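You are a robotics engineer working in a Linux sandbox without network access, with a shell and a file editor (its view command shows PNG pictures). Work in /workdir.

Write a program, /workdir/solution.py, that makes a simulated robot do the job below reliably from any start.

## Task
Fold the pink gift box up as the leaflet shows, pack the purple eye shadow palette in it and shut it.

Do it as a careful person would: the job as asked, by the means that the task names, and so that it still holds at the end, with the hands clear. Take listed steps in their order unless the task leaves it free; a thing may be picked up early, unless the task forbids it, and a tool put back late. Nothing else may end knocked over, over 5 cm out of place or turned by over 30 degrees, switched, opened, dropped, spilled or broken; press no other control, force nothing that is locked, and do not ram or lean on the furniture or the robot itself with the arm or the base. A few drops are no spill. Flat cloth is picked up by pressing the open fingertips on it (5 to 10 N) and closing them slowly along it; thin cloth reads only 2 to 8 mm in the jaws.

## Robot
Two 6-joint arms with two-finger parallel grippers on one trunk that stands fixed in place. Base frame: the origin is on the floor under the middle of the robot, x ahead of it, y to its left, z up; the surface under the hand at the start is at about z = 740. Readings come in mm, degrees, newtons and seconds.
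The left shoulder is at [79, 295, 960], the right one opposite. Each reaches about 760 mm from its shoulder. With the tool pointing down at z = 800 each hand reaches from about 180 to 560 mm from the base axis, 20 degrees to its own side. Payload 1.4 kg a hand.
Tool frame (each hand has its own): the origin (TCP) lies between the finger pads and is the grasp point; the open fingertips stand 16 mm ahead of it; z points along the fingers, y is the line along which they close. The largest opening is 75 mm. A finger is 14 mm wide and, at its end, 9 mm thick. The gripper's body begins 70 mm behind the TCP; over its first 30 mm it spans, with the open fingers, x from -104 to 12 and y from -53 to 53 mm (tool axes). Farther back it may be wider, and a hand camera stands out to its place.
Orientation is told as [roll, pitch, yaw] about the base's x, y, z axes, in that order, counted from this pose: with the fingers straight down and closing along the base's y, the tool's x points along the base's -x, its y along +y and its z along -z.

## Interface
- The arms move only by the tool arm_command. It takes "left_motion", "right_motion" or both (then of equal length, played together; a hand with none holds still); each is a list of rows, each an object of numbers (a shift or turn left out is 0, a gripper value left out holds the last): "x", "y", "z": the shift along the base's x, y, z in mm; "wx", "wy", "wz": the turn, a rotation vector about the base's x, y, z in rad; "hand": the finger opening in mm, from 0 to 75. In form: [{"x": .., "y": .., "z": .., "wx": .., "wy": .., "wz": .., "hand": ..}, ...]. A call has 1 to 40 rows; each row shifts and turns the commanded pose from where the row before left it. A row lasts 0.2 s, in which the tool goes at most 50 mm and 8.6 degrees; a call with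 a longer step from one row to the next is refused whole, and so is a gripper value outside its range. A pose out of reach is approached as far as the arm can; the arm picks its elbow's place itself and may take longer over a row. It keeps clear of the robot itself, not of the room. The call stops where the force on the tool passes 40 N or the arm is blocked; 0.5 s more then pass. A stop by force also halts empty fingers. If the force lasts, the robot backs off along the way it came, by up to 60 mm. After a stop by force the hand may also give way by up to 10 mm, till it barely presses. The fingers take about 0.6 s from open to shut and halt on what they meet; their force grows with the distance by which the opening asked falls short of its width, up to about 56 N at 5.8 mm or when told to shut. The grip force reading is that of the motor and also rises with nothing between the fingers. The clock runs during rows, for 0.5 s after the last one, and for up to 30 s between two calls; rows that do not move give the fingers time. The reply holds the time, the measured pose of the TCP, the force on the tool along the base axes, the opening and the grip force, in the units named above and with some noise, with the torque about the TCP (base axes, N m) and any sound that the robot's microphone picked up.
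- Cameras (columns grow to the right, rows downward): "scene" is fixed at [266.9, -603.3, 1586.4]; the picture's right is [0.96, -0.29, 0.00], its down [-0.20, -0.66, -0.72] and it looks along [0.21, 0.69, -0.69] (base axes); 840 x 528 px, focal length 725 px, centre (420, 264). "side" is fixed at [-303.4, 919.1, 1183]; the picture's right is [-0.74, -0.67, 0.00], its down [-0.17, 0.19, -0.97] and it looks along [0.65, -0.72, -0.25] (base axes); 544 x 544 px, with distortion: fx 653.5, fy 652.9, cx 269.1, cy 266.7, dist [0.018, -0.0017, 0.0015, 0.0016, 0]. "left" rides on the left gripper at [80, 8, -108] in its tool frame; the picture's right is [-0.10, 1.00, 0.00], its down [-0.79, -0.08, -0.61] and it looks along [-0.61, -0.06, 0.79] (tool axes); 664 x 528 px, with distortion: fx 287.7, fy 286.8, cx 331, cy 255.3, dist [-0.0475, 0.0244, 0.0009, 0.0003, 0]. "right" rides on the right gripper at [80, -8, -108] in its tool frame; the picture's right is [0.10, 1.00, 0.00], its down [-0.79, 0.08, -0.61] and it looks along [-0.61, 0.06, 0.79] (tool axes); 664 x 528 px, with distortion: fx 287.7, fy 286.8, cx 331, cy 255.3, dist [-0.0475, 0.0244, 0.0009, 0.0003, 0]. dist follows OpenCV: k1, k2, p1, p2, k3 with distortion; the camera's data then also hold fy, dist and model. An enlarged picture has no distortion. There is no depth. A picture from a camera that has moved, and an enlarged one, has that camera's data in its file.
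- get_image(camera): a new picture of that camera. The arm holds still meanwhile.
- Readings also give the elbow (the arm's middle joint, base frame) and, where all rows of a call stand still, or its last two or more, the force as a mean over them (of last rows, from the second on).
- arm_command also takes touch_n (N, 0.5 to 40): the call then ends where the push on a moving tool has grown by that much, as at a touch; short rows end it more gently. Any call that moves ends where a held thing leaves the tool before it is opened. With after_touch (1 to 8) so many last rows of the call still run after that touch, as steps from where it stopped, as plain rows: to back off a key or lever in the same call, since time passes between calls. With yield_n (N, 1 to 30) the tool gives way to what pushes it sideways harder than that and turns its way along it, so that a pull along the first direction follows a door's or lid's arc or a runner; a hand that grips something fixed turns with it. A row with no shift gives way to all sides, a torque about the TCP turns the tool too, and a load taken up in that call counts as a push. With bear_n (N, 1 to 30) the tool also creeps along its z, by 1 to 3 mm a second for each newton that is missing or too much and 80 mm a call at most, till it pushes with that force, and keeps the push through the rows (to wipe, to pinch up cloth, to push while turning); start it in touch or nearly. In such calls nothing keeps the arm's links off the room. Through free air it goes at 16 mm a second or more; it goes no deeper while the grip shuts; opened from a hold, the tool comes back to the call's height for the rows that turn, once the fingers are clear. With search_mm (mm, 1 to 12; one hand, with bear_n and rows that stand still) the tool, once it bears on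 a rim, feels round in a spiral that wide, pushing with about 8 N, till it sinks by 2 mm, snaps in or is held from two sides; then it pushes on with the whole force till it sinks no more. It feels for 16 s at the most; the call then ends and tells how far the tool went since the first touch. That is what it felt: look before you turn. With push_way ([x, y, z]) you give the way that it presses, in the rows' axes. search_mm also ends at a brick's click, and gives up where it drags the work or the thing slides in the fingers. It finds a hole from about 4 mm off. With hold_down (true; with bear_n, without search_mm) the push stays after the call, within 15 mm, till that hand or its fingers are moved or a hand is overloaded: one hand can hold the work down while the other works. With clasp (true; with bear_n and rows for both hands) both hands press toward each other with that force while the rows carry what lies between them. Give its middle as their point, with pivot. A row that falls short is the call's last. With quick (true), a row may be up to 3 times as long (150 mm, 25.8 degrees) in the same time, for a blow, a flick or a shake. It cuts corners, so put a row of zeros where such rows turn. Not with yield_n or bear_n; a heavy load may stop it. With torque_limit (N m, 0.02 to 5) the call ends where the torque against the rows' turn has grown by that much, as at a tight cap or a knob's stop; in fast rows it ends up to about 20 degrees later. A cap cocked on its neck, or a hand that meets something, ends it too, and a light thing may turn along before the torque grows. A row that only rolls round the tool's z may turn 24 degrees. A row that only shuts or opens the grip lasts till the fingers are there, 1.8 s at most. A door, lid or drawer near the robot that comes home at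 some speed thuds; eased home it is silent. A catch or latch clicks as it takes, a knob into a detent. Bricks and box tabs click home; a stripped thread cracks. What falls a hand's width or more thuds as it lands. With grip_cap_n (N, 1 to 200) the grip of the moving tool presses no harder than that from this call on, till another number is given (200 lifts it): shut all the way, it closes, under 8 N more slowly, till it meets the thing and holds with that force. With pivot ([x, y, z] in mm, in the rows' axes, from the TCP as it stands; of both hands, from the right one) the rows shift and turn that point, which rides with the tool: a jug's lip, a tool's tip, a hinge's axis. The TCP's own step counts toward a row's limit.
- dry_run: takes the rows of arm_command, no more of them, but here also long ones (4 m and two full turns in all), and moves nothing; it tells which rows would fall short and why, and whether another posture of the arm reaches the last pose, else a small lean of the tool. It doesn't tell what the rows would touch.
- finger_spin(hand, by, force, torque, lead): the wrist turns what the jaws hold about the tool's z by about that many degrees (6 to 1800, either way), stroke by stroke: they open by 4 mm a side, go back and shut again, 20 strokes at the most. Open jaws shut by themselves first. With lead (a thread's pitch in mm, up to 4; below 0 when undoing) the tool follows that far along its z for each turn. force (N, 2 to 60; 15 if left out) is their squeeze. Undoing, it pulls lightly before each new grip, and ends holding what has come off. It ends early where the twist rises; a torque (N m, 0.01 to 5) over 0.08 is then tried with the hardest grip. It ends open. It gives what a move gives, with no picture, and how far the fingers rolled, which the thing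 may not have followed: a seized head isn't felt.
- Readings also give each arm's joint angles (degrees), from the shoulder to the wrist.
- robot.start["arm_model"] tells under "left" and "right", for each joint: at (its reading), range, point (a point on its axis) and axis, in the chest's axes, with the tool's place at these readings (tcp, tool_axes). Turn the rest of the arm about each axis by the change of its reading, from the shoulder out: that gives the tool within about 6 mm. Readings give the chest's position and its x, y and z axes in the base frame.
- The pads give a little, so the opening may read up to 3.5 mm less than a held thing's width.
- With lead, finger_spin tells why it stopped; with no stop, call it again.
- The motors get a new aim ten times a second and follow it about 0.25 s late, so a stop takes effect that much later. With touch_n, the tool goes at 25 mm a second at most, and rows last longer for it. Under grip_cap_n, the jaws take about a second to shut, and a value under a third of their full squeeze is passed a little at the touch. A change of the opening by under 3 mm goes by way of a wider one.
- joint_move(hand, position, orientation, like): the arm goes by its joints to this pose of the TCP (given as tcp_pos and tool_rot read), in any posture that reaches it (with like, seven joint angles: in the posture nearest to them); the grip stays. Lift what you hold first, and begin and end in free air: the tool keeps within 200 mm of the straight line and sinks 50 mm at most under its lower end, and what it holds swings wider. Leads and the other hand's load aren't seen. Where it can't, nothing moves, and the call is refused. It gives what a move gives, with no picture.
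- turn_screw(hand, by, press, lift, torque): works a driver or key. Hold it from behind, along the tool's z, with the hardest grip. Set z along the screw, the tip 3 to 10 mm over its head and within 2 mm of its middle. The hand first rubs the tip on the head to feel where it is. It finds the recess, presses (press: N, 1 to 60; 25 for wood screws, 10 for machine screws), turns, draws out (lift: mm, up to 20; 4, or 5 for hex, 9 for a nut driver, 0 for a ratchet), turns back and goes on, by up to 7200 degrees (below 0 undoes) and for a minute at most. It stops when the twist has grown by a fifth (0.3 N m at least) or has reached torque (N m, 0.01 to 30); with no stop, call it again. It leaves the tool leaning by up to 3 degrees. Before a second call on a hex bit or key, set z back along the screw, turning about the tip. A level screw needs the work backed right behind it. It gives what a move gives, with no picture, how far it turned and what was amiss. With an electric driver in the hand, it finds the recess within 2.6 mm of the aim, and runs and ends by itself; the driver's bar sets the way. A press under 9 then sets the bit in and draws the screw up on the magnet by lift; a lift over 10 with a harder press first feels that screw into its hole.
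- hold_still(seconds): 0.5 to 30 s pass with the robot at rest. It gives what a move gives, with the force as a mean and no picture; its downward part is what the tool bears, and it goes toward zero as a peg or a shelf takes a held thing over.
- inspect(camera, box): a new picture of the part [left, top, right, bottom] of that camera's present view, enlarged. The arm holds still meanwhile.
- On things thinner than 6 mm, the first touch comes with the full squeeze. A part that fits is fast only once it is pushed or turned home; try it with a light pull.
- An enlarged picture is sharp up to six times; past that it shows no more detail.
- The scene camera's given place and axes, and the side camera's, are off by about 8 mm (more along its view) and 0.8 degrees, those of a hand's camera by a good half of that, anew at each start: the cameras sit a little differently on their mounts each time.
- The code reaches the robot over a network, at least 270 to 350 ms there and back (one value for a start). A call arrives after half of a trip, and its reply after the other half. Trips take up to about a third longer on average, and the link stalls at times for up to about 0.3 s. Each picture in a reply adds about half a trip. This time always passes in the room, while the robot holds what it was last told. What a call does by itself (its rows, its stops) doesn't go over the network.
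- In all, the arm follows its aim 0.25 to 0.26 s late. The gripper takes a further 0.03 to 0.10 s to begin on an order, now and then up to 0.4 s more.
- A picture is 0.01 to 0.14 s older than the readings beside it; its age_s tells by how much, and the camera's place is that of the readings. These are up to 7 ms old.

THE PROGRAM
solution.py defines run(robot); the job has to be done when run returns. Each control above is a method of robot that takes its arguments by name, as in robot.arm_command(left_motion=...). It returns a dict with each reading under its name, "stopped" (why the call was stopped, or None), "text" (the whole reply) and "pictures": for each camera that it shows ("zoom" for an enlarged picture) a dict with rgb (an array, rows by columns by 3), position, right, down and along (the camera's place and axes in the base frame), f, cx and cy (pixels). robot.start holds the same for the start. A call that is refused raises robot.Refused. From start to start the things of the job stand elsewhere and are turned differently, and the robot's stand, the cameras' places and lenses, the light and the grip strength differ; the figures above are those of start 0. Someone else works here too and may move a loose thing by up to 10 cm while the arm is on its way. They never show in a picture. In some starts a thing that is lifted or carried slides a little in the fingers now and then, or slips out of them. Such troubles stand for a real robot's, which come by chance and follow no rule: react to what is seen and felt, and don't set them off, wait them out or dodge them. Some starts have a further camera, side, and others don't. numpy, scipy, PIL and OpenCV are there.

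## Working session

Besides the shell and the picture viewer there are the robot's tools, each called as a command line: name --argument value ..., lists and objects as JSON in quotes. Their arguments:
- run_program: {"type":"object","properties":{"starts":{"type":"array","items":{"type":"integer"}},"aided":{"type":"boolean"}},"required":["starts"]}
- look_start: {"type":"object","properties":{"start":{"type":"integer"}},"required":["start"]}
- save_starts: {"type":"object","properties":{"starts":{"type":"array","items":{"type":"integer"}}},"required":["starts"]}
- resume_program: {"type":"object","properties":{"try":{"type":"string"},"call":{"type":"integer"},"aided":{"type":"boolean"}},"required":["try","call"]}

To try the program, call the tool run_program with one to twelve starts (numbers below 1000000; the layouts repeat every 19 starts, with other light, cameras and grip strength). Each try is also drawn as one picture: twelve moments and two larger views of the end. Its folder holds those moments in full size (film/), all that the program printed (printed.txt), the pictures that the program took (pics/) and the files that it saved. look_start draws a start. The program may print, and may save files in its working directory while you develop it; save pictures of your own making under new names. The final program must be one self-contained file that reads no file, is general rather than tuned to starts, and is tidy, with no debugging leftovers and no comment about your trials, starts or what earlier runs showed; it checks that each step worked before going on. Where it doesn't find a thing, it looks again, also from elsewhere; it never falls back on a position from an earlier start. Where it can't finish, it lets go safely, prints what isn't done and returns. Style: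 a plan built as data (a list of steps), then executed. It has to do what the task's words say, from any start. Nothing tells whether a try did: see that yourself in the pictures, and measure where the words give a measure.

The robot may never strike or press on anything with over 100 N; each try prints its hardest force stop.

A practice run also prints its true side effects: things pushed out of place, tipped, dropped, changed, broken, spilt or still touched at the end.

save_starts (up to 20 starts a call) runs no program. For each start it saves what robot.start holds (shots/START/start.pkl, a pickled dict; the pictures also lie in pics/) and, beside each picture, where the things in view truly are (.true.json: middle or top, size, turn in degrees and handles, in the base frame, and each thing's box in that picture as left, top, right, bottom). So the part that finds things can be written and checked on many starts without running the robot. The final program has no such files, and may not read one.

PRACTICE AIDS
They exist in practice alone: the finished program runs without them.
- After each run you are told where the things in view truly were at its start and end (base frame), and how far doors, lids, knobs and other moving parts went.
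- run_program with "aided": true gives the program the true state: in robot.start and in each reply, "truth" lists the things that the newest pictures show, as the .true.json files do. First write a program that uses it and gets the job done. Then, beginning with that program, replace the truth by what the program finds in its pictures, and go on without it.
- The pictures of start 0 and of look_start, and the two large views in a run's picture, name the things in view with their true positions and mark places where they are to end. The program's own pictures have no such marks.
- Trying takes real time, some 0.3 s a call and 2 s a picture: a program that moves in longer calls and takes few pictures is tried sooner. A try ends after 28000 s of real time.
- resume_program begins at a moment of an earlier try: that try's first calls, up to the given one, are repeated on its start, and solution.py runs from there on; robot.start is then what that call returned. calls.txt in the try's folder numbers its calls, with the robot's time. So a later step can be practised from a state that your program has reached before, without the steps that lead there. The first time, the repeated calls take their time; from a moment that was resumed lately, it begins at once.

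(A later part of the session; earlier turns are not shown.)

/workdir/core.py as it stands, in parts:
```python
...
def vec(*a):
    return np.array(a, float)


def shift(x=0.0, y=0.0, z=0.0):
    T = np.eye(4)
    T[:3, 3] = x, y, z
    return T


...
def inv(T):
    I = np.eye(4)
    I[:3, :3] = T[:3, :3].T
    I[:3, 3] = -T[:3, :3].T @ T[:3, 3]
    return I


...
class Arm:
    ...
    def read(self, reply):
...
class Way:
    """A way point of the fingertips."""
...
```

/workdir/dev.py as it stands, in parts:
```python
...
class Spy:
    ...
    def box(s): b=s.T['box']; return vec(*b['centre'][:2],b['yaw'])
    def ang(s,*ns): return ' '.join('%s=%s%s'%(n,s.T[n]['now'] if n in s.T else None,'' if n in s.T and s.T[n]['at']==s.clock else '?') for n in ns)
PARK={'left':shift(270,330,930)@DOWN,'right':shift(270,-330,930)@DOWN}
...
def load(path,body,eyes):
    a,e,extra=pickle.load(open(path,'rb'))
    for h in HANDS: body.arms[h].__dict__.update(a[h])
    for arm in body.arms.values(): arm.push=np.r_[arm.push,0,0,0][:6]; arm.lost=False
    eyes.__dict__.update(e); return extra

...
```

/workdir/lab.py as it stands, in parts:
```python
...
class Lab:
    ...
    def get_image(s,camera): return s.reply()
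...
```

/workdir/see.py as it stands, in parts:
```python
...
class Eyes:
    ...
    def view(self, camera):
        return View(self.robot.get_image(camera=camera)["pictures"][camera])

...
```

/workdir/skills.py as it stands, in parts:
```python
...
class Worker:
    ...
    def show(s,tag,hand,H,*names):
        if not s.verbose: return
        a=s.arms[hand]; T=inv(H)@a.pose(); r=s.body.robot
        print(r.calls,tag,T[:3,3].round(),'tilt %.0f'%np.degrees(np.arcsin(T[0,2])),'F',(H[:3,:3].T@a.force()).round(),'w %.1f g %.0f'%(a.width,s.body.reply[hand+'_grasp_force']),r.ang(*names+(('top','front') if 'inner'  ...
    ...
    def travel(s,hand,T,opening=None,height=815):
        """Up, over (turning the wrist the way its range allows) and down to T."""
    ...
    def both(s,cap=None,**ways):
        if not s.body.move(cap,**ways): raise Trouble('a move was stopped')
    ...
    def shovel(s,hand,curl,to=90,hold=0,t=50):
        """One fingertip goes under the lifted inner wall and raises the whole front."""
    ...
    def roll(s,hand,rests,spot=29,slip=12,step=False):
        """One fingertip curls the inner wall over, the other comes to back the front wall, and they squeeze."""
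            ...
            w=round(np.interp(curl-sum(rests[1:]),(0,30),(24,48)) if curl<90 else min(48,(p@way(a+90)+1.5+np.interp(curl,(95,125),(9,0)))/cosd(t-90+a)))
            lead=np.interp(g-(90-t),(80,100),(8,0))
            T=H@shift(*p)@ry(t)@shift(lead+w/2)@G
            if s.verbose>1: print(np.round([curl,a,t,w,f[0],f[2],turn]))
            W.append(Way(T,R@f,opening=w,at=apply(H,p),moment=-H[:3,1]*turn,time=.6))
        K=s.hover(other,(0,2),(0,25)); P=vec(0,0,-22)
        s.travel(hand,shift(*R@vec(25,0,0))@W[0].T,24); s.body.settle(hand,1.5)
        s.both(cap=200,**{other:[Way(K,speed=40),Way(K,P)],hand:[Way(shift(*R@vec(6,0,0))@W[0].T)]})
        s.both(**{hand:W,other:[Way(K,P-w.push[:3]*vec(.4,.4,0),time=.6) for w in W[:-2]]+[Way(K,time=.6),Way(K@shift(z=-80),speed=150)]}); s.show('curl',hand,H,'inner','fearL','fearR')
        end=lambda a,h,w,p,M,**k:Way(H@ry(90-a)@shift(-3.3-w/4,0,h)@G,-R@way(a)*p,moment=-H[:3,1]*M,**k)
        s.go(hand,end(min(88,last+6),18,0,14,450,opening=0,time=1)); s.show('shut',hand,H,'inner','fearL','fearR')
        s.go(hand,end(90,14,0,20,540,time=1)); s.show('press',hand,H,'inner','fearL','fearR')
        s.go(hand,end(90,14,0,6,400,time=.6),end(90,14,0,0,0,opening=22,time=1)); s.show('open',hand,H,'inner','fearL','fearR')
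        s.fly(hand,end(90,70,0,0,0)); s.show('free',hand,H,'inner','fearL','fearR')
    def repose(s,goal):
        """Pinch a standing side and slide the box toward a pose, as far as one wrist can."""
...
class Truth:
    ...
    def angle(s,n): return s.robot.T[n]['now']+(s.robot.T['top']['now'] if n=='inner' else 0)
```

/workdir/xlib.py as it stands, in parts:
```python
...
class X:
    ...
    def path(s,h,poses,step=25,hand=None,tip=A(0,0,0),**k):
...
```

```bash
cd /workdir && cat vis.py see.py && cat lab.py && cat /tmp/t3.py
```

```text
import numpy as np, cv2
from scipy.optimize import least_squares
from xlib import *
ZB,ZT=0.7,2.3
def rv(w):
    return cv2.Rodrigues(np.asarray(w,float))[0]
def sym(*pts): return list(pts)+[(-x,y) for x,y in pts[::-1]]
def _panels():
    P={'base':(None,(0,0),(1,0),sym((76.5,-56.6),(76.5,56.6))),
       'front':('base',(0,-56.6),(-1,0),sym((77.8,-99.7),(77.8,-60.5),(76.5,-56.6))),
       'top':('front',(0,-99.7),(-1,0),sym((74,-106.3),(74,-99.7))),
       'inner':('top',(0,-106.3),(-1,0),sym((70.7,-146.9),(74,-106.3))),
       'back':('base',(0,56.6),(1,0),sym((76.5,56.6),(76.5,99.4))),
       'lid':('back',(0,99.4),(1,0),sym((72.3,99.4),(72.3,202.5))),
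       'flap':('lid',(0,202.5),(1,0),sym((67,202.5),(55.2,236.7)))}
    for s,n in((1,'R'),(-1,'L')):
        m=lambda pts:[(s*x,y) for x,y in pts][::s]
        P['side'+n]=('base',(s*76.5,0),(0,-s),m([(76.5,-53.2),(119.5,-53.2),(119.5,53.2),(76.5,53.2)]))
        P['fear'+n]=('side'+n,(0,-53.2),(-1,0),m([(79.7,-108.8),(107.7,-108.8),(118,-89),(118,-53.2),(79.7,-53.2)]))
        P['bear'+n]=('side'+n,(0,53.2),(1,0),m([(79.7,53.2),(118,53.2),(118,83),(107.3,103.2),(79.7,103.2)]))
        P['wing'+n]=('lid',(s*72,0),(0,-s),m([(72,105.5),(78,106.5),(86.3,112.3),(97,125),(107,143.7),(107,181.8),(72,195)]))
        P['tab'+n]=('inner',(0,0),(1,0),m([(26,-149.9),(58,-149.9),(59.5,-146.9),(24.5,-146.9)]))
    return P
PANELS=_panels(); NAMES=list(PANELS)
SLOTS=[[(s*24,-52),(s*60.3,-52),(s*60.3,-47.8),(s*24,-47.8)][::s] for s in(1,-1)]
def frames(ang):
    """4x4 pose of each panel in the box's frame"""
    F={}
    for n,(par,pt,ax,_) in PANELS.items():
        T=np.eye(4); a=ang.get(n,0.)
        if a:
            R=rv(np.radians(a)*A(ax[0],ax[1],0)); o=A(pt[0],pt[1],1.5); T[:3,:3]=R; T[:3,3]=o-R@o
        F[n]=T if par is None else F[par]@T
    return np.array([F[n] for n in NAMES])
def _planes(poly):
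    p=np.array(poly,float); d=np.roll(p,-1,0)-p; n=np.c_[d[:,1],-d[:,0]]/np.linalg.norm(d,axis=1)[:,None]
    return np.vstack([np.c_[n,0*n[:,0]],[0,0,1],[0,0,-1]]),np.r_[(n*p).sum(1),ZT,-ZB]
PLANES=[_planes(PANELS[n][3]) for n in NAMES]
def cast(F,o,d):
    """first panel hit by rays o+t*d (box frame): distance, panel, face"""
    best=np.full(len(d),np.inf); who=np.full(len(d),-1); face=who.copy()
    for i,(N,c) in enumerate(PLANES):
        R,t=F[i,:3,:3],F[i,:3,3]; ol=(o-t)@R; den=d@(R@N.T); num=c-N@ol
        den=np.where(np.abs(den)<1e-9,1e-9,den); tt=num/den
        ent=np.where(den<0,tt,-np.inf); tin=ent.max(1); tout=np.where(den>0,tt,np.inf).min(1)
        hit=(tin<tout)&(tin>0)&(tin<best)
        if i==0:
            q=ol+(d@R)*np.where(hit,tin,0)[:,None]; q2=ol+(d@R)*np.where(hit,tout,0)[:,None]
            ins=lambda q:(np.abs(np.abs(q[:,0])-42.15)<18.15)&(np.abs(q[:,1]+49.9)<2.1)
            hit&=~(ins(q)&ins(q2))
        best[hit]=tin[hit]; who[hit]=i; face[hit]=ent.argmax(1)[hit]
    return best,who,face
def _samples(step=5):
    out=[]
    for i,n in enumerate(NAMES):
        for poly in [PANELS[n][3]]+(SLOTS if i==0 else []):
            p=np.array(poly,float)
            for a,b in zip(p,np.roll(p,-1,0)):
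                L=np.linalg.norm(b-a); k=max(1,int(round(L/step)))
                for u in (np.arange(k)+.5)/k:
                    for z in(ZB,ZT): out.append((i,*(a+u*(b-a)),z,*((b-a)/L),0))
    out=np.array(out); return out[:,0].astype(int),out[:,1:4],out[:,4:]
SP,SX,SD=_samples()
class View:
    def __init__(s,pic):
        s.f=A(pic['f'],pic.get('fy',pic['f'])); s.c=A(pic['cx'],pic['cy']); im=pic['rgb']
        if 'dist' in pic:
            K=np.array([[s.f[0],0,s.c[0]],[0,s.f[1],s.c[1]],[0,0,1]]); im=cv2.undistort(im,K,np.array(pic['dist'],float))
        s.rgb=im; s.R=np.array([pic['right'],pic['down'],pic['along']],float).T; s.p=A(*pic['position'])
        u,_,vt=np.linalg.svd(s.R); s.R=u@vt
        b=cv2.GaussianBlur(im.astype(np.float32),(0,0),0.7); L=np.log(b+6); s.L=L
        s.g=L[...,0]+L[...,2]-2*L[...,1]; s.rb=L[...,0]-L[...,2]; s.v=b.max(2)
        S=np.clip((s.g-0.14)/0.2,-1,1); dark=np.clip((s.v-45)/25,0,1)
        s.S=np.where(S>0,S*np.clip((s.rb-0.02)/0.08,0,1)*np.maximum(dark,np.clip((s.g-0.25)/0.1,0,1)),S*np.clip((s.v-60)/25,0,1)).astype(np.float32)
    def proj(s,Pc): return s.c+s.f*Pc[...,:2]/Pc[...,2:]
    def rays(s,uv):
        d=np.c_[(uv-s.c)/s.f,np.ones(len(uv))]; return d/np.linalg.norm(d,axis=1)[:,None]
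def samp(M,uv): return cv2.remap(M,uv[...,0].astype(np.float32),uv[...,1].astype(np.float32),cv2.INTER_LINEAR,borderValue=0)
def to_cam(F,R,p,idx,X): return (np.einsum('nij,nj->ni',F[idx,:3,:3],X)+F[idx,:3,3]-p)@R
def outline(v,F,R,p):
    """sample points on the outline of the box as seen by a camera at (R,p) in the box frame"""
    Pc=to_cam(F,R,p,SP,SX); k=np.where(Pc[:,2]>15)[0]; uv=v.proj(Pc[k]); h,w=v.S.shape
    ok=(uv[:,0]>4)&(uv[:,1]>4)&(uv[:,0]<w-5)&(uv[:,1]<h-5); k,uv=k[ok],uv[ok]
    t=v.proj(to_cam(F,R,p,SP[k],SX[k]+SD[k]*0.1))-uv; t/=np.linalg.norm(t,axis=1)[:,None]+1e-9; n=np.c_[t[:,1],-t[:,0]]
    hit=lambda e:cast(F,p,v.rays(uv+e*n)@R.T)[1]>=0
    a,b=hit(0.15),hit(-0.15); n[a]*=-1; ok=(a!=b)&~hit(3)&hit(-3)
    return k[ok],uv[ok],n[ok]
def match(v,uv,n,reach):
    e=np.arange(-reach-3,reach+3.1,0.5); prof=samp(v.S,uv[:,None]+e[None,:,None]*n[:,None])
    cs=np.c_[np.zeros(len(uv)),np.cumsum(prof,1)]; j=np.arange(6,len(e)-6)
    ins=(cs[:,j]-cs[:,j-6])/6; out=(cs[:,j+7]-cs[:,j+1])/6
    sc=np.where((ins>0.35)&(out<-0.35),ins-out-0.3*np.abs(e[j])/reach,-9); b=sc.argmax(1); ok=sc.max(1)>0
    r=np.arange(len(uv)); w=prof[r[:,None],j[b][:,None]+np.arange(-5,6)]; hi=w[:,:3].max(1,keepdims=True); lo=w[:,-3:].min(1,keepdims=True)
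    off=e[j[b]]-2.75+0.5*np.clip((w-lo)/(hi-lo+1e-6),0,1).sum(1)
    return ok,off
def fit(views,model,x0,sig,reaches=(30,15,8,4,3),mean=None):
    """model(x) -> (panel frames, [(R,p) of each view in the box frame])"""
    x=np.array(x0,float); mean=x.copy() if mean is None else mean; sig=np.array(sig,float)
    for reach in reaches:
        F,cams=model(x); C=[]; tot=0
        for v,(R,p) in zip(views,cams):
            k,uv,n=outline(v,F,R,p); tot+=len(k)
            if len(k): ok,off=match(v,uv,n,reach); C.append((k[ok],n[ok],((uv*n).sum(1)+off)[ok]))
            else: C.append((k,n,np.zeros(0)))
        def res(x):
            F,cams=model(x)
            return np.concatenate([(v.proj(to_cam(F,R,p,SP[k],SX[k]))*n).sum(1)-t for v,(R,p),(k,n,t) in zip(views,cams,C)])
        for it in range(4):
            r=res(x); J=np.array([(res(x+np.eye(len(x))[i]*sig[i]*1e-3)-r)*1e3 for i in range(len(x))]).T
            c=max(0.8,reach/(2+2*it)); w=1/(1+(r/c)**2)/max(1.5,c)**2
            H=J.T@(J*w[:,None])+np.eye(len(x)); x=x-sig*np.linalg.solve(H,J.T@(w*r)+(x-mean)/sig)
    r=res(x)
    return x,dict(n=len(r),tot=tot,rms=float(np.sqrt(np.mean(np.minimum(r*r,4)))) if len(r) else 9,sd=sig*np.sqrt(np.diag(np.linalg.inv(H))),cov=np.linalg.inv(H)*np.outer(sig,sig),C=C,r=r)
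def draw(v,F,R,p,scale=1):
    im=cv2.resize(np.ascontiguousarray(v.rgb[...,::-1]),None,fx=scale,fy=scale,interpolation=cv2.INTER_CUBIC)
    Pc=to_cam(F,R,p,SP,SX); k=Pc[:,2]>15; Pc=Pc[k]; d=np.linalg.norm(Pc,axis=1); t,_,_=cast(F,p,(Pc/d[:,None])@R.T)
    for u in v.proj(Pc[t>d-1.0]):
        if np.abs(u).max()<3000: cv2.circle(im,tuple(np.round((u+.5)*scale-.5).astype(int)),1,(0,255,0),-1)
    return im
from core import *
import vis
from vis import View, frames, fit, draw


def flat(p):
    return shift(p[0], p[1], TABLE) @ rz(p[2])


class Eyes:
    def __init__(self, body):
        self.body, self.robot = body, body.robot
        self.shots = []
        self.box = None

    def view(self, camera):
        return View(self.robot.get_image(camera=camera)["pictures"][camera])

    def survey(self, hand, loose=1.0):
        """Measure the hand camera's pose over the flat blank and keep it for the calibration."""
        arm, v, F = self.body.arms[hand], self.view(hand), frames({})
        guess = inv(flat(self.box)) @ arm.pose() @ arm.camera()
        model = lambda x: (F, [((guess @ twist(x))[:3, :3], (guess @ twist(x))[:3, 3])])
        x, info = fit([v], model, np.zeros(6), vec(15, 15, 15, 4, 4, 4), (40, 30, 15, 8, 4, 3) if loose else (15, 8, 4, 3))
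        good = info["n"] > 60 and info["rms"] < 0.7
        if good:
            W = np.linalg.inv(np.linalg.cholesky(info["cov"] + np.diag(vec(.5, .5, .5, .15, .15, .15) ** 2)))
            self.shots.append((hand, arm.q.copy(), arm.levers(arm.q)[1], guess @ twist(x), W))
        return good, x, info

    def calibrate(self):
        from scipy.optimize import least_squares
        arms, box0 = self.body.arms, self.box.copy()
        def split(x):
            return {h: CAL_MEAN + CAL_SPREAD * x[24 * i:24 * i + 24] for i, h in enumerate(HANDS)}, box0 + x[48:] * vec(20, 20, 5)
        def misses(x):
            cal, box = split(x)
            B = inv(flat(box))
            return [W @ untwist(inv(seen) @ B @ arms[h].true_pose(q, w, cal[h]) @ arms[h].camera(cal[h])) for h, q, w, seen, W in self.shots]
        x0 = np.r_[np.concatenate([(arms[h].cal - CAL_MEAN) / CAL_SPREAD for h in HANDS]), 0, 0, 0]
        r = least_squares(lambda x: np.concatenate(misses(x) + [x]), x0, max_nfev=6)
        cal, self.box = split(r.x)
        for h in HANDS:
            arm = arms[h]
            q = arm.plan(arm.goal, arm.push)[0]
            arm.cal = cal[h]
            arm.goal = arm.true_pose(q, arm.levers(q)[1])
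        return np.array([np.linalg.norm(m) for m in misses(r.x)])
"""my own small physics stand-in for the robot (development only)"""
import numpy as np, mujoco, cv2
from scipy.spatial.transform import Rotation as Rot
from core import *
import vis
LONG={'sideL':'left side','sideR':'right side','fearL':'left front ear','fearR':'right front ear','bearL':'left back ear','bearR':'right back ear','front':'front wall','top':'wall top','inner':'inner wall','back':'back wall','lid':'lid','flap':'lid flap','wingL':'left lid wing','wingR':'right lid wing'}
CREASE={'side':106,'fear':38,'bear':38,'front':153,'top':148,'inner':148,'back':153,'lid':145,'flap':134,'wing':90}
S=lambda *a:' '.join('%.6f'%(x/1000) for x in np.ravel(a))
def build(mu,mut,mup):
    assets=[]
    def mesh(n,pts): assets.append('<mesh name="%s" vertex="%s"/>'%(n,S(pts))); return n
    def panel(n,org):
        par,pt,ax,poly=vis.PANELS[n]; p=np.array(poly,float)
        if n=='base': p=p*[.985,.98]
        if n[:4]=='side': p=p*[1,.99]
        o=vec(pt[0],pt[1],0)*(np.abs(np.array([ax[1],ax[0],0])))
        a=cv2.contourArea(p.astype(np.float32))
        pts=[(x-o[0],y-o[1],z) for x,y in p for z in(-1.5,1.5)]
        g='<geom name="%s" type="mesh" mesh="%s" mass="%f" class="card"/>'%(n,mesh(n,pts),a*0.55e-6)
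        kids=''.join(panel(k,o) for k in vis.PANELS if vis.PANELS[k][0]==n and k[:3]!='tab')
        j='<freejoint name="box"/>' if par is None else '<joint name="%s" axis="%d %d 0" range="-60 180" stiffness="1" damping="%f" armature="2e-5"/>'%(n,*ax,3e-5*CREASE[n.rstrip('LR')])
        return '<body name="%s" pos="%s">%s%s%s</body>'%(n,S(o-org),j,g,kids)
    def arm(h):
        s=-1 if h=='left' else 1; fl=np.radians([.2,.6,.55,.6,.3,.25])*[80,80,80,10,10,10]*.6
        J=lambda i,ax,ref=0:'<joint name="%s%d" axis="%s" ref="%f" frictionloss="%f" damping="%f" armature="%f" solimpfriction=".999 .9999 .001" solreffriction=".004 1"/>'%(h,i,ax,ref,fl[i],[5,5,5,1.,1.,.6][i],[.03,.03,.03,.002,.002,.002][i])
        I=lambda m,z:'<inertial pos="0 0 %f" mass="%f" diaginertia=".002 .002 .001"/>'%(z,m)
        def finger(k,n):
            gs=''.join(f'<geom name="{h}{n}{i}" type="box" size="{S((x1-x0)/2,t/2,(z1-z0)/2)}" pos="{S((x0+x1)/2,k*t/2,-(z0+z1)/2)}" class="hand"/>' for i,(z0,z1,x0,x1,t) in enumerate(((0,9.3,-7,7,8),(9.3,28,-31,7,8.5),(28,47,-50,8,13),(47,66,-72,10,15),(66,86,-104,12,15.5))))
            return f'<body name="{h}{n}" gravcomp="1"><joint name="{h}{n}" type="slide" axis="0 {k} 0" range="-.003 .0378" damping="150" armature=".2"/><inertial pos="0 0 -.04" mass=".07" diaginertia="1e-4 1e-4 1e-4"/>{gs}</body>'
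        hand=f'''<body name="{h}hand" pos="{S(44,0,182.3)}" gravcomp="1">{I(.4,-.11)}<geom name="{h}body" type="box" size="{S(58,50,15)}" pos="{S(-46,0,-101)}" class="hand"/><geom name="{h}motor" type="cylinder" size="{S(34,45)}" pos="{S(-44,0,-160)}" class="hand"/><geom name="{h}cam" type="box" size="{S(22,22,20)}" pos="{S(88,-8*s,-138)}" class="hand"/>{finger(1,'A')}{finger(-1,'B')}</body>'''
        b=lambda pos,j,i,inner,g='':'<body pos="%s" gravcomp="1">%s%s%s%s</body>'%(S(*pos),j,i,g,inner)
        cap=lambda L,r,n:f'<geom name="{h}{n}" type="capsule" fromto="0 0 0 0 0 {L/1000}" size="{r/1000}" class="hand"/>'
        return b((60,-300*s,960),J(0,'0 0 1'),I(.3,0),b((20,0,0),J(1,'0 1 0'),I(1.2,.13),b((0,0,264),J(2,'0 1 0',13.76),I(1,.12),b((0,0,252.2),J(3,'0 1 0',-13.76),I(.45,.04),b((0,0,74),J(4,'1 0 0'),I(.4,0),b((0,0,0),J(5,'0 0 1'),I(.1,.02),hand)),cap(74,35,'wrist')),cap(252,32,'fore'))))
    box=panel('base',vec(0,0,0)); arms=arm('left').replace('class="hand"','class="handL"')+arm('right').replace('class="hand"','class="handR"')
    act=''.join(f'<position joint="{h}{i}" kp="{k}"/>' for h in HANDS for i,k in enumerate([80,80,80,10,10,10]))+''.join(f'<position joint="{h}A" kp="{2*2*9700}" forcerange="-112 112"/>' for h in HANDS)
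    eq=''.join(f'<joint joint1="{h}A" joint2="{h}B" solref=".003 1" solimp=".99 .999 .001"/>' for h in HANDS)
    eq+=''.join(f'<joint name="latch{n}" joint1="{n}" polycoef="1.5708 0 0 0 0" active="false" solref=".01 1" solimp=".99 .999 .001"/>' for n in('front','top','inner'))
    return f'''<mujoco><option timestep=".001" cone="elliptic" impratio="10" integrator="implicitfast"/><default><geom solref=".003 1" solimp=".98 .999 .0005"/>
<default class="card"><geom friction="{mut}" contype="1" conaffinity="7"/></default><default class="handL"><geom friction="{mu}" contype="2" conaffinity="5" mass="0"/></default><default class="handR"><geom friction="{mu}" contype="4" conaffinity="3" mass="0"/></default></default>
<asset>{''.join(assets)}</asset><worldbody><geom name="table" type="plane" size="2 2 .1" pos="0 0 .74" friction="{mut}" conaffinity="7"/>{box}<body name="pal" pos="0.4 -0.6 .749"><freejoint name="pal"/><geom name="pal" type="box" size=".048 .027 .009" mass=".08" class="card"/></body>{arms}</worldbody><equality>{eq}</equality><actuator>{act}</actuator></mujoco>'''
class Lab:
    class Refused(Exception): pass
    def __init__(s,box,ang={},k=0.0044,mu=.75,mut=.45,mup=.75,q0=None):
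        s.m=m=mujoco.MjModel.from_xml_string(build(mu,mut,mup)); s.d=d=mujoco.MjData(m); s.names=list(LONG)
        s.ix=np.array([m.joint(n).qposadr[0] for n in s.names]); s.peak=np.array([ang[n]/.575+13 if ang.get(n) else 0. for n in s.names])
        for n in s.names: m.jnt_stiffness[m.joint(n).id]=k*CREASE[n.rstrip('LR')]; d.joint(n).qpos=np.radians(ang.get(n,0))
        s.place('box',box,741.5)
        s.arm={}; s.cmd={}; s.asked={h:75. for h in HANDS}; s.set=dict(s.asked); s.cap={h:200 for h in HANDS}; s.log=[]; s.latched=False; s.frames=[]; s.worst={}
        for i,h in enumerate(HANDS):
            a=Arm.__new__(Arm); a.root=shift(60,300 if h=='left' else -300,960); s.arm[h]=a
            s.cmd[h]=shift(280,330 if h=='left' else -330,930)@DOWN@inv(TIP); q=np.radians(a.solve(s.cmd[h]@TIP))
            for j in range(6): d.joint(h+str(j)).qpos=q[j]
            d.ctrl[6*i:6*i+6]=q; d.joint(h+'A').qpos=d.joint(h+'B').qpos=d.ctrl[12+i]=.0375
        s.run(.2); d.time=0; s.start=s.reply()
    def place(s,n,p,z): s.d.joint(n).qpos=np.r_[p[0]/1000,p[1]/1000,z/1000,np.cos(np.radians(p[2])/2),0,0,np.sin(np.radians(p[2])/2)]
    def width(s,h): return 1000*float(s.d.joint(h+'A').qpos[0]+s.d.joint(h+'B').qpos[0])
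    def q(s,h): return np.degrees([s.d.joint(h+str(j)).qpos[0] for j in range(6)])
    def angles(s): return dict(zip(s.names,np.degrees(s.d.qpos[s.ix])))
    def run(s,t,aims=None):
        d=s.d; n=int(round(t/.01)); c0=d.ctrl[:12].copy()
        for k in range(n):
            if aims is not None: d.ctrl[:12]=c0+(aims-c0)*(k+1)/n
            for i,h in enumerate(HANDS):
                w=s.width(h); tgt=s.asked[h] if s.asked[h]>0 else -4.; v=1.25 if s.cap[h]>60 or tgt>s.set[h] else .22
                s.set[h]=max(s.set[h]+np.clip(tgt-s.set[h],-v,v),w-min(s.cap[h]*.65,56)/9.7); d.ctrl[12+i]=s.set[h]/2000
            a=np.degrees(d.qpos[s.ix]); s.peak=np.maximum(s.peak,a); s.m.qpos_spring[s.ix]=np.radians(.575*np.maximum(s.peak-13,0))
            if not s.latched and a[6]>80 and abs(a[7]+a[8]-180)<6 and abs(a[7]-90)<25:
                s.latched=True; d.eq_active[2:5]=1; s.log.append('click')
            mujoco.mj_step(s.m,d,10)
    def contacts(s,least=.5):
        out={}; f=np.zeros(6)
        for i,c in enumerate(s.d.contact):
            mujoco.mj_contactForce(s.m,s.d,i,f); k=tuple(sorted((s.m.geom(c.geom1).name,s.m.geom(c.geom2).name))); out[k]=out.get(k,0)+f[0]
        return {'-'.join(k).replace('left','l').replace('right','r'):round(v,1) for k,v in out.items() if v>least and not('table' in k and ('base' in k or 'pal' in k))}
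    def pose(s,n):
        b=s.d.body(n); T=shift(*(b.xpos*1000)); T[:3,:3]=b.xmat.reshape(3,3); return T
    def reply(s):
        r=dict(stopped=None,text='\n'.join(s.log),clock=round(s.d.time,1),pictures={}); s.log=[]
        for i,h in enumerate(HANDS):
            q=s.q(h); g=-1 if h=='left' else 1; T=s.arm[h].chain(q)[6]@inv(TIP)
            r[h+'_joint angles']=[g*q[0],q[1],0,q[2],q[3],g*q[4]+90,g*q[5]]; r[h+'_tcp_pos']=list(T[:3,3])
            r[h+'_tool_rot']=list(Rot.from_matrix((T@inv(DOWN))[:3,:3]).as_euler('xyz',degrees=True)); r[h+'_grip_width']=max(0,s.width(h)); r[h+'_grasp_force']=max(0,-s.d.actuator_force[12+i]/2)
        yaw=lambda T:np.degrees(np.arctan2(T[1,0],T[0,0])); B=s.pose('base'); P=s.pose('pal')
        r['truth']=[dict(name='pink gift box',centre=B[:3,3],yaw=yaw(B),tilt=np.degrees(np.arccos(min(1,B[2,2])))),dict(name='purple eye shadow palette',centre=P[:3,3],yaw=yaw(P))]+[dict(name='pink gift box '+LONG[n],now=round(a,1)) for n,a in s.angles().items()]
        return r
    def arm_command(s,left_motion=None,right_motion=None,grip_cap_n=None,**k):
        mo={'left':left_motion,'right':right_motion}
        for h in HANDS:
            if mo[h] and grip_cap_n: s.cap[h]=grip_cap_n
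        for j in range(len(left_motion or right_motion)):
            aims=s.d.ctrl[:12].copy()
            for i,h in enumerate(HANDS):
                if not mo[h]: continue
                row=mo[h][j]; v=vec(*(row.get(c,0) for c in('x','y','z','wx','wy','wz')))
                if np.linalg.norm(v[:3])>50 or np.linalg.norm(v[3:])>np.radians(8.6): raise s.Refused('row too long %s'%row)
                T=twist(np.r_[0,0,0,np.degrees(v[3:])])@s.cmd[h]; T[:3,3]=s.cmd[h][:3,3]+v[:3]; s.cmd[h]=T
                aims[6*i:6*i+6]=np.radians(s.arm[h].solve(T@TIP)); s.asked[h]=row.get('hand',s.asked[h])
            s.run(.2,aims); s.watch()
        s.run(.4); s.watch(); return s.reply()
    def watch(s):
        for h in HANDS:
            lag=np.linalg.norm((s.arm[h].chain(s.q(h))[6]@inv(TIP))[:3,3]-s.cmd[h][:3,3])
            if lag>95 and not any('lag' in l for l in s.log): s.log.append('%s lag %.0f'%(h,lag))
        for k,v in s.contacts(.05).items():
            if any(w in k for w in('body','motor','cam','wrist','fore')) and k not in s.worst: s.worst[k]=v; s.log.append('HIT %s %s'%(k,v))
        s.frames.append((s.d.time,s.d.qpos.copy(),s.angles(),s.contacts()))
    def hold_still(s,seconds): s.run(min(seconds,1)); return s.reply()
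    def get_image(s,camera): return s.reply()
    def trace(s,names,t0=0,t1=1e9,every=1):
        for t,_,a,c in [f for f in s.frames if t0<=f[0]<=t1][::every]: print('%5.1f'%t,' '.join('%s=%.0f'%(n,a[n]) for n in names),' '.join('%s:%s'%kv for kv in c.items()))
    def picture(s,times,view,half=(110,70),scale=2,cols=4,out='/tmp/m.png',low=12,skip=()):
        """view: frame whose x is right and z up; parallel rays along its +y"""
        d=mujoco.MjData(s.m); ims=[]
        for t in times:
            f=min(s.frames,key=lambda f:abs(f[0]-t)); d.qpos[:]=f[1]; mujoco.mj_kinematics(s.m,d); polys=[]
            for g in range(s.m.ngeom):
                n=s.m.geom(g).name; ty=s.m.geom_type[g]; sz=s.m.geom_size[g]
                if ty==0 or any(k in n for k in skip): continue
                if ty==7: i=s.m.geom_dataid[g]; P=s.m.mesh_vert[s.m.mesh_vertadr[i]:][:s.m.mesh_vertnum[i]]
                elif ty==6: P=np.array([(x,y,z) for x in(-1,1) for y in(-1,1) for z in(-1,1)])*sz
                else: P=np.array([(sz[0]*np.cos(a),sz[0]*np.sin(a),z*sz[1]) for a in np.arange(8)*np.pi/4 for z in(-1,1)])
                P=apply(inv(view),(P@d.geom_xmat[g].reshape(3,3).T+d.geom_xpos[g])*1000); polys.append((n,P))
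            im=np.full((2*half[1]*scale,2*half[0]*scale,3),255,np.uint8)
            px=lambda P:np.round(np.c_[P[:,0]+half[0],2*half[1]-low-P[:,2]]*scale).astype(np.int32)
            for n,P in sorted(polys,key=lambda p:-p[1][:,1].mean()):
                col=(200,0,0) if n[:4]=='left' else (0,130,0) if n[:5]=='right' else (0,0,230) if n[-1] not in 'LR' else (200,120,230)
                cv2.polylines(im,[cv2.convexHull(px(P))],True,col,1,cv2.LINE_AA)
            cv2.putText(im,'%.1f'%f[0],(3,14),0,.45,(0,0,0),1); im[:,-1]=0; im[-1]=0; ims.append(im)
        while len(ims)%cols: ims.append(ims[0]*0+255)
        cv2.imwrite(out,np.vstack([np.hstack(ims[i:i+cols]) for i in range(0,len(ims),cols)]))
def lab(box,ang={},err=0,seed=0,**k):
    import dev
    sim=Lab(box,ang,**k); robot=dev.Spy(sim); body=Body(robot); rs=np.random.RandomState(seed)
    for a in body.arms.values():
        a.cal=np.zeros(24); a.cal[12:15]=rs.randn(3)*err; a.cal[3:6]=rs.randn(3)*err*.1; a.resync(); a.lost=False; a.opening=75
    return sim,robot,body
import sys; sys.path.insert(0,'/workdir')
from lab import *; from dev import *; from skills import *
ST={'sideR':73,'sideL':84,'fearL':76,'fearR':76,'bearL':76,'bearR':76,'top':0,'inner':12}
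sim,robot,body=lab((375,110,-12),ST,err=1.5); w=Worker(body,Truth(robot)); H=w.hinge('front')
w.shovel('right',12); t1=robot.clock
w.roll('right',[max(0,robot.T[n]['now']) for n in('front','top','inner')])
t=[f[0] for f in sim.frames if any('rB' in k or 'rA' in k for k in f[3])]
sim.picture(list(np.linspace(t[0],t1-3,4))+list(np.linspace(t1+8,t[-1],8)),H,half=(90,60),scale=2,low=8,skip=('motor','cam','wrist','fore','side'))
```

View /workdir/start0/pics/000_scene.png

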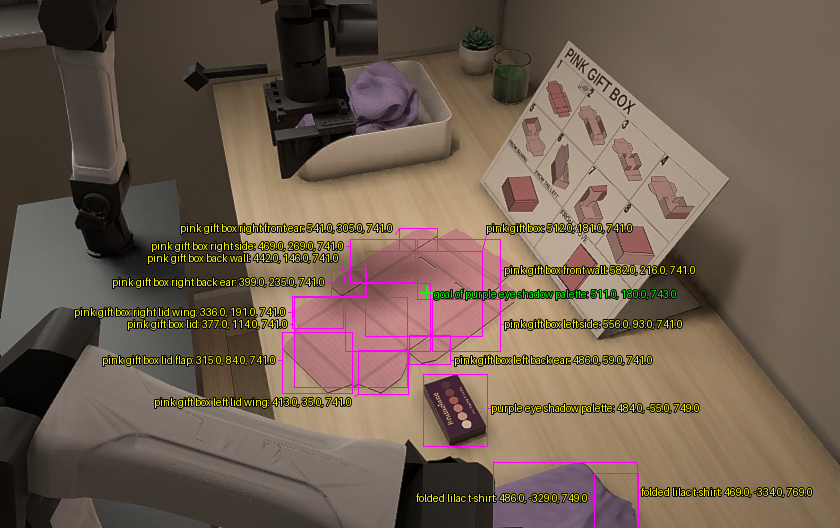

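```bash
cd /workdir && python3 - <<'E'
s=open('skills.py').read()
s=s.replace("end(90,14,0,6,400,time=.6),end(90,14,0,0,0,opening=22,time=1)","end(90,18,0,6,400,time=.6),end(90,22,0,0,0,opening=22,time=1)")
open('skills.py','w').write(s)
E
cat > solution.py <<'E'
import sys; sys.path.insert(0,'/workdir')
from dev import *
@session
def run(robot,body,eyes):
  tr=Truth(robot,eyes.off,-3.5); w=Worker(body,tr)
  park=lambda h:w.travel(h,PARK[h])
  eyes.view('scene'); print(robot.ang('inner','top'),robot.box())
  w.repose(vec(375,110,-12)); eyes.view('scene')
  w.shovel('right',tr.angle('inner'),hold=10); eyes.view('scene'); eyes.view('right')
  w.roll('right',[max(0,robot.T[n]['now']) for n in('front','top','inner')])
  eyes.view('right'); park('right'); park('left'); eyes.view('scene'); print(robot.calls,robot.ang('front','top','inner','sideL','sideR'))
E
```

```text
(no output)
```

resume_program --try "026_start7" --call 150 --aided true

```text
start 7: the program ran to its end; ended at 504 s after 21 calls; force stops 0; side effects: gift box inner is still touched; picture: runs/028_start7/film.png
truly, at the start (base frame, mm): pink gift box middle [373.0, 186.0, 741.0], turned -96.0 degrees; purple eye shadow palette middle [352.0, -36.0, 749.0], turned 166.0 degrees; pink gift box inside top [374.0, 186.0, 743.0], turned -96.0 degrees; pink gift box right front ear middle [283.0, 97.0, 741.0], turned to -0.0 degrees (shut 90.0, open 0.0); pink gift box right side middle [363.0, 88.0, 741.0], turned to -0.0 degrees (shut 90.0, open 0.0); pink gift box left front ear middle [303.0, 292.0, 741.0], turned to -0.0 degrees (shut 90.0, open 0.0); pink gift box front wall middle [295.0, 194.0, 741.0], turned to -0.0 degrees (shut 90.0, open 0.0); pink gift box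 wall top middle [270.0, 197.0, 741.0], turned to -0.0 degrees (shut 90.0, open 0.0); pink gift box left side middle [383.0, 284.0, 741.0], turned to -0.0 degrees (shut 90.0, open 0.0); pink gift box inner wall middle [246.0, 199.0, 741.0], turned to 0.0 degrees (shut 90.0, open 0.0); pink gift box right back ear middle [440.0, 81.0, 741.0], turned to 0.0 degrees (shut 90.0, open 0.0); pink gift box left back ear middle [460.0, 275.0, 741.0], turned to 0.0 degrees (shut 90.0, open 0.0); pink gift box back wall middle [451.0, 178.0, 741.0], turned to -0.0 degrees (shut 90.0, open 0.0); pink gift box right lid wing middle [517.0, 83.0, 741.0], turned to 0.0 degrees (shut 90.0, open 0.0); pink gift box left lid wing middle [535.0, 257.0, 741.0], turned to 0.0 degrees (shut 90.0, open 0.0); folded lilac t-shirt middle [369.0, -284.0, 769.0], turned -89.0 degrees
truly, at the end (base frame, mm): pink gift box middle [380.0, 108.0, 741.0], turned -14.0 degrees; purple eye shadow palette middle [504.0, -79.0, 749.0], turned 122.0 degrees; pink gift box inside top [381.0, 110.0, 743.0], turned -14.0 degrees; pink gift box inner wall middle [373.0, 77.0, 799.0], turned to 49.9 degrees (shut 90.0, open 0.0); pink gift box wall top middle [368.0, 56.0, 788.0], turned to 15.9 degrees (shut 90.0, open 0.0); pink gift box front wall middle [367.0, 54.0, 763.0], turned to 93.0 degrees (shut 90.0, open 0.0); pink gift box right front ear middle [424.0, 48.0, 769.0], turned to 100.1 degrees (shut 90.0, open 0.0); pink gift box left front ear middle [314.0, 74.0, 770.0], turned to 99.9 degrees (shut 90.0, open 0.0); pink gift box back wall middle [399.0, 184.0, 742.0], turned to 0.1 degrees (shut 90.0, open 0.0); pink gift box left side middle [300.0, 128.0, 762.0], turned to 74.0 degrees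 (shut 90.0, open 0.0); pink gift box left back ear middle [336.0, 181.0, 769.0], turned to 73.7 degrees (shut 90.0, open 0.0); pink gift box right side middle [460.0, 89.0, 762.0], turned to 74.3 degrees (shut 90.0, open 0.0); pink gift box right back ear middle [452.0, 152.0, 768.0], turned to 74.1 degrees (shut 90.0, open 0.0); pink gift box lid middle [416.0, 255.0, 742.0], turned to -0.1 degrees (shut 90.0, open 0.0); pink gift box left lid wing middle [331.0, 278.0, 742.0], turned to 0.1 degrees (shut 90.0, open 0.0); pink gift box right lid wing middle [501.0, 237.0, 742.0], turned to 0.2 degrees (shut 90.0, open 0.0)
truly, parts that move: pink gift box right front ear turns from 90 (shut) to 0 (open) degrees: -0 at the start, -0 to 100.1 on the way, 100.1 at the end; pink gift box right side turns from 90 (shut) to 0 (open) degrees: -0 at the start, -0 to 74.3 on the way, 74.3 at the end; pink gift box left front ear turns from 90 (shut) to 0 (open) degrees: -0 at the start, -0 to 99.9 on the way, 99.9 at the end; pink gift box front wall turns from 90 (shut) to 0 (open) degrees: -0 at the start, -0.3 to 93 on the way, 93 at the end; pink gift box wall top turns from 90 (shut) to 0 (open) degrees: -0 at the start, -0.9 to 15.9 on the way, 15.9 at the end; pink gift box left side turns from 90 (shut) to 0 (open) degrees: -0 at the start, -0 to 84.5 on the way, 74 at the end; pink gift box inner wall turns from 90 (shut) to 0 (open) degrees: 0 at the start, 0 to 49.9 on the way, 49.9 at the end; pink gift box right back ear turns from 90 (shut) to 0 (open) degrees: 0 at the start, 0 to 74.2 on the way, 74.1 at the end
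inner=16.0? top=-0.9? [379. 105. -30.]
156 posed [-77. -25.  66.] tilt 7 F [-1. -0.  1.] w 39.5 g 0 sideL=82.0 sideR=73.3 [379. 103. -13.]
161 up [-43.   5. 104.] tilt -54 F [-8.  0. -5.] w 54.2 g 1 inner=33.1 fearL=91.7 fearR=93.8 top=6.3 front=90.9 [379. 103. -13.]
164 free [73.  2. 78.] tilt -50 F [ 0. -0.  0.] w 53.7 g 0 inner=23.8 fearL=78.8 fearR=77.1 top=1.5 front=51.9 [379. 103. -13.]
   NOTE 171 ['stopped in row 38 (left hand): the arm was blocked (hand on something outside); the commanded pose is now the measured one']
TROUBLE a move was stopped
```

```bash
cd /workdir && cat runs/028_start7/calls.txt | tail -8 | cut -c1-200; python3 - <<'E'
import pickle
L=pickle.load(open('runs/028_start7/log.pkl','rb'))
print(L[171][1]['text']); print(L[170][1]['text'])
E
ls runs/028_start7/pics runs/028_start7/film
```

```text
164 486.9 s arm_command
165 487.3 s get_image
166 487.9 s get_image
167 489.3 s arm_command
168 490.6 s arm_command
169 491.7 s arm_command
170 494.9 s arm_command
171 503.4 s arm_command
clock: 503.4
left_tcp_pos: [376.5, 104.0, 765.2]
left_tool_rot: [-25.3, -3.1, -12.6]
left_ft_force: [0.5, 0.1, 0.7]
left_moment: [-0.03, 0.11, 0.03]
left_grip_width: 0.1
left_grasp_force: 39.1
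left_joint angles: [20.2, 41.1, 0.0, 104.3, 28.0, 65.4, 8.3]
left_elbow: [241.1, 234.9, 1159.8]
right_tcp_pos: [372.2, 56.8, 815.2]
right_tool_rot: [6.5, 1.9, -11.9]
right_ft_force: [3.4, 1.7, 3.6]
right_moment: [0.09, 0.04, -0.03]
right_grip_width: 27.3
right_grasp_force: 0.1
right_joint angles: [42.6, 54.4, 0.0, 63.4, 58.1, 84.7, 54.8]
right_elbow: [231.8, -142.4, 1113.3]
left joints allow a turn about the tool's z of: [0.0, -110.0]
right joints allow a turn about the tool's z of: [60.0, 0.0]
chest position: [-0.1, 0.0, 960.0]
chest axes: [[1.0, 0.0, 0.0001], [0.0, 1.0, 0.0], [-0.0001, 0.0, 1.0]]
stops so far: 1
stopped in row 38 (left hand): the arm was blocked (hand on something outside); the commanded pose is now the measured one
clock: 494.9
left_tcp_pos: [376.4, 107.2, 757.4]
left_tool_rot: [-24.3, -3.2, -13.0]
left_ft_force: [0.3, -0.5, 22.4]
left_moment: [0.08, 0.12, -0.05]
left_grip_width: 0.1
left_grasp_force: 39.2
left_joint angles: [20.1, 42.0, 0.0, 104.5, 27.1, 66.3, 7.7]
left_elbow: [243.7, 230.7, 1155.3]
right_tcp_pos: [356.7, -17.9, 795.7]
right_tool_rot: [48.2, 0.0, -12.9]
right_ft_force: [-1.7, -0.4, 1.5]
right_moment: [0.01, -0.01, 0.05]
right_grip_width: 24.0
right_grasp_force: 0.1
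right_joint angles: [25.9, 33.9, 0.0, 127.0, -16.0, 54.4, 50.3]
right_elbow: [210.9, -225.0, 1178.8]
left joints allow a turn about the tool's z of: [130.0, -110.0]
right joints allow a turn about the tool's z of: [60.0, -170.0]
chest position: [-0.3, -0.1, 960.0]
chest axes: [[1.0, 0.0, 0.0003], [0.0, 1.0, 0.0001], [-0.0003, -0.0001, 1.0]]
runs/028_start7/film:
00_430s.png
01_430s.png
02_434s.png
03_434s.png
04_451s.png
05_451s.png
06_482s.png
07_482s.png
08_487s.png
09_487s.png
10_504s.png
11_504s.png

runs/028_start7/pics:
194_scene.json
194_scene.png
200_scene.json
200_scene.png
209_scene.json
209_scene.png
210_right.json
210_right.png
```

View /workdir/runs/028_start7/film.png

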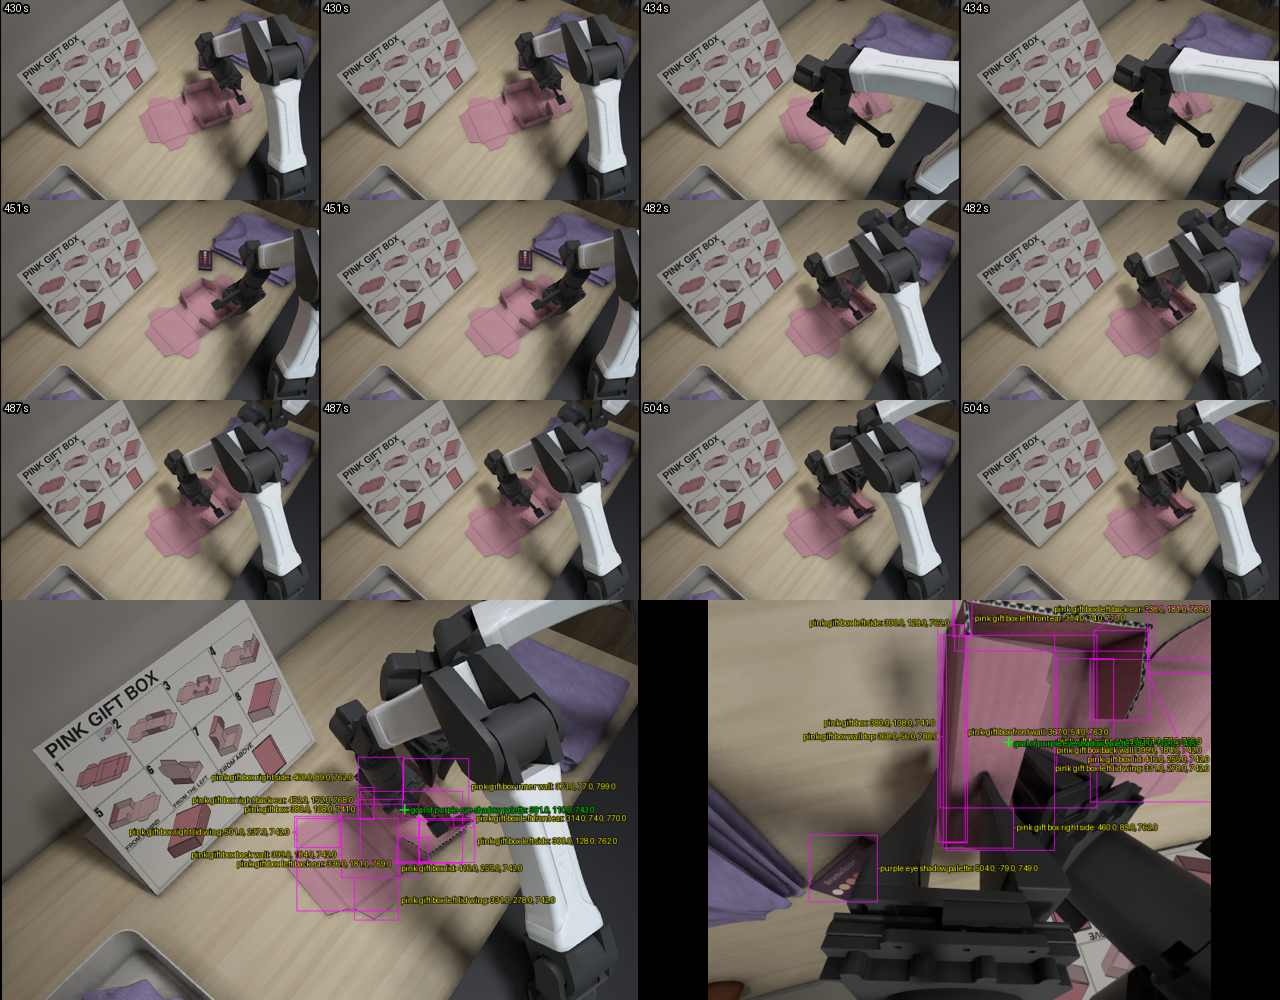

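```bash
cd /workdir && python3 - <<'E'
s=open('skills.py').read()
old="""        s.both(**{hand:W,other:[Way(K,P-w.push[:3]*vec(.4,.4,0),time=.6) for w in W[:-2]]+[Way(K,time=.6),Way(K@shift(z=-80),speed=150)]}); s.show('curl',hand,H,'inner','fearL','fearR')
"""
new="""        if step:
            for w in W:
                s.both(**{hand:[w],other:[Way(K,P-w.push[:3]*vec(.4,.4,0),time=.6)]}); s.show('curl',hand,H,'inner','fearL','fearR','sideL','sideR'); print('   want',(inv(H)@w.T)[:3,3].round(),(R.T@w.push[:3]).round())
            s.body.robot.get_image(camera=hand); s.body.robot.get_image(camera=other); return
"""+old
s=s.replace(old,new); open('skills.py','w').write(s)
E
sed -i "s/for n in('front','top','inner')\])/for n in('front','top','inner')],step=True); return/" solution.py; cat solution.py
```

```text
import sys; sys.path.insert(0,'/workdir')
from dev import *
@session
def run(robot,body,eyes):
  tr=Truth(robot,eyes.off,-3.5); w=Worker(body,tr)
  park=lambda h:w.travel(h,PARK[h])
  eyes.view('scene'); print(robot.ang('inner','top'),robot.box())
  w.repose(vec(375,110,-12)); eyes.view('scene')
  w.shovel('right',tr.angle('inner'),hold=10); eyes.view('scene'); eyes.view('right')
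  w.roll('right',[max(0,robot.T[n]['now']) for n in('front','top','inner')],step=True); return
  eyes.view('right'); park('right'); park('left'); eyes.view('scene'); print(robot.calls,robot.ang('front','top','inner','sideL','sideR'))
```

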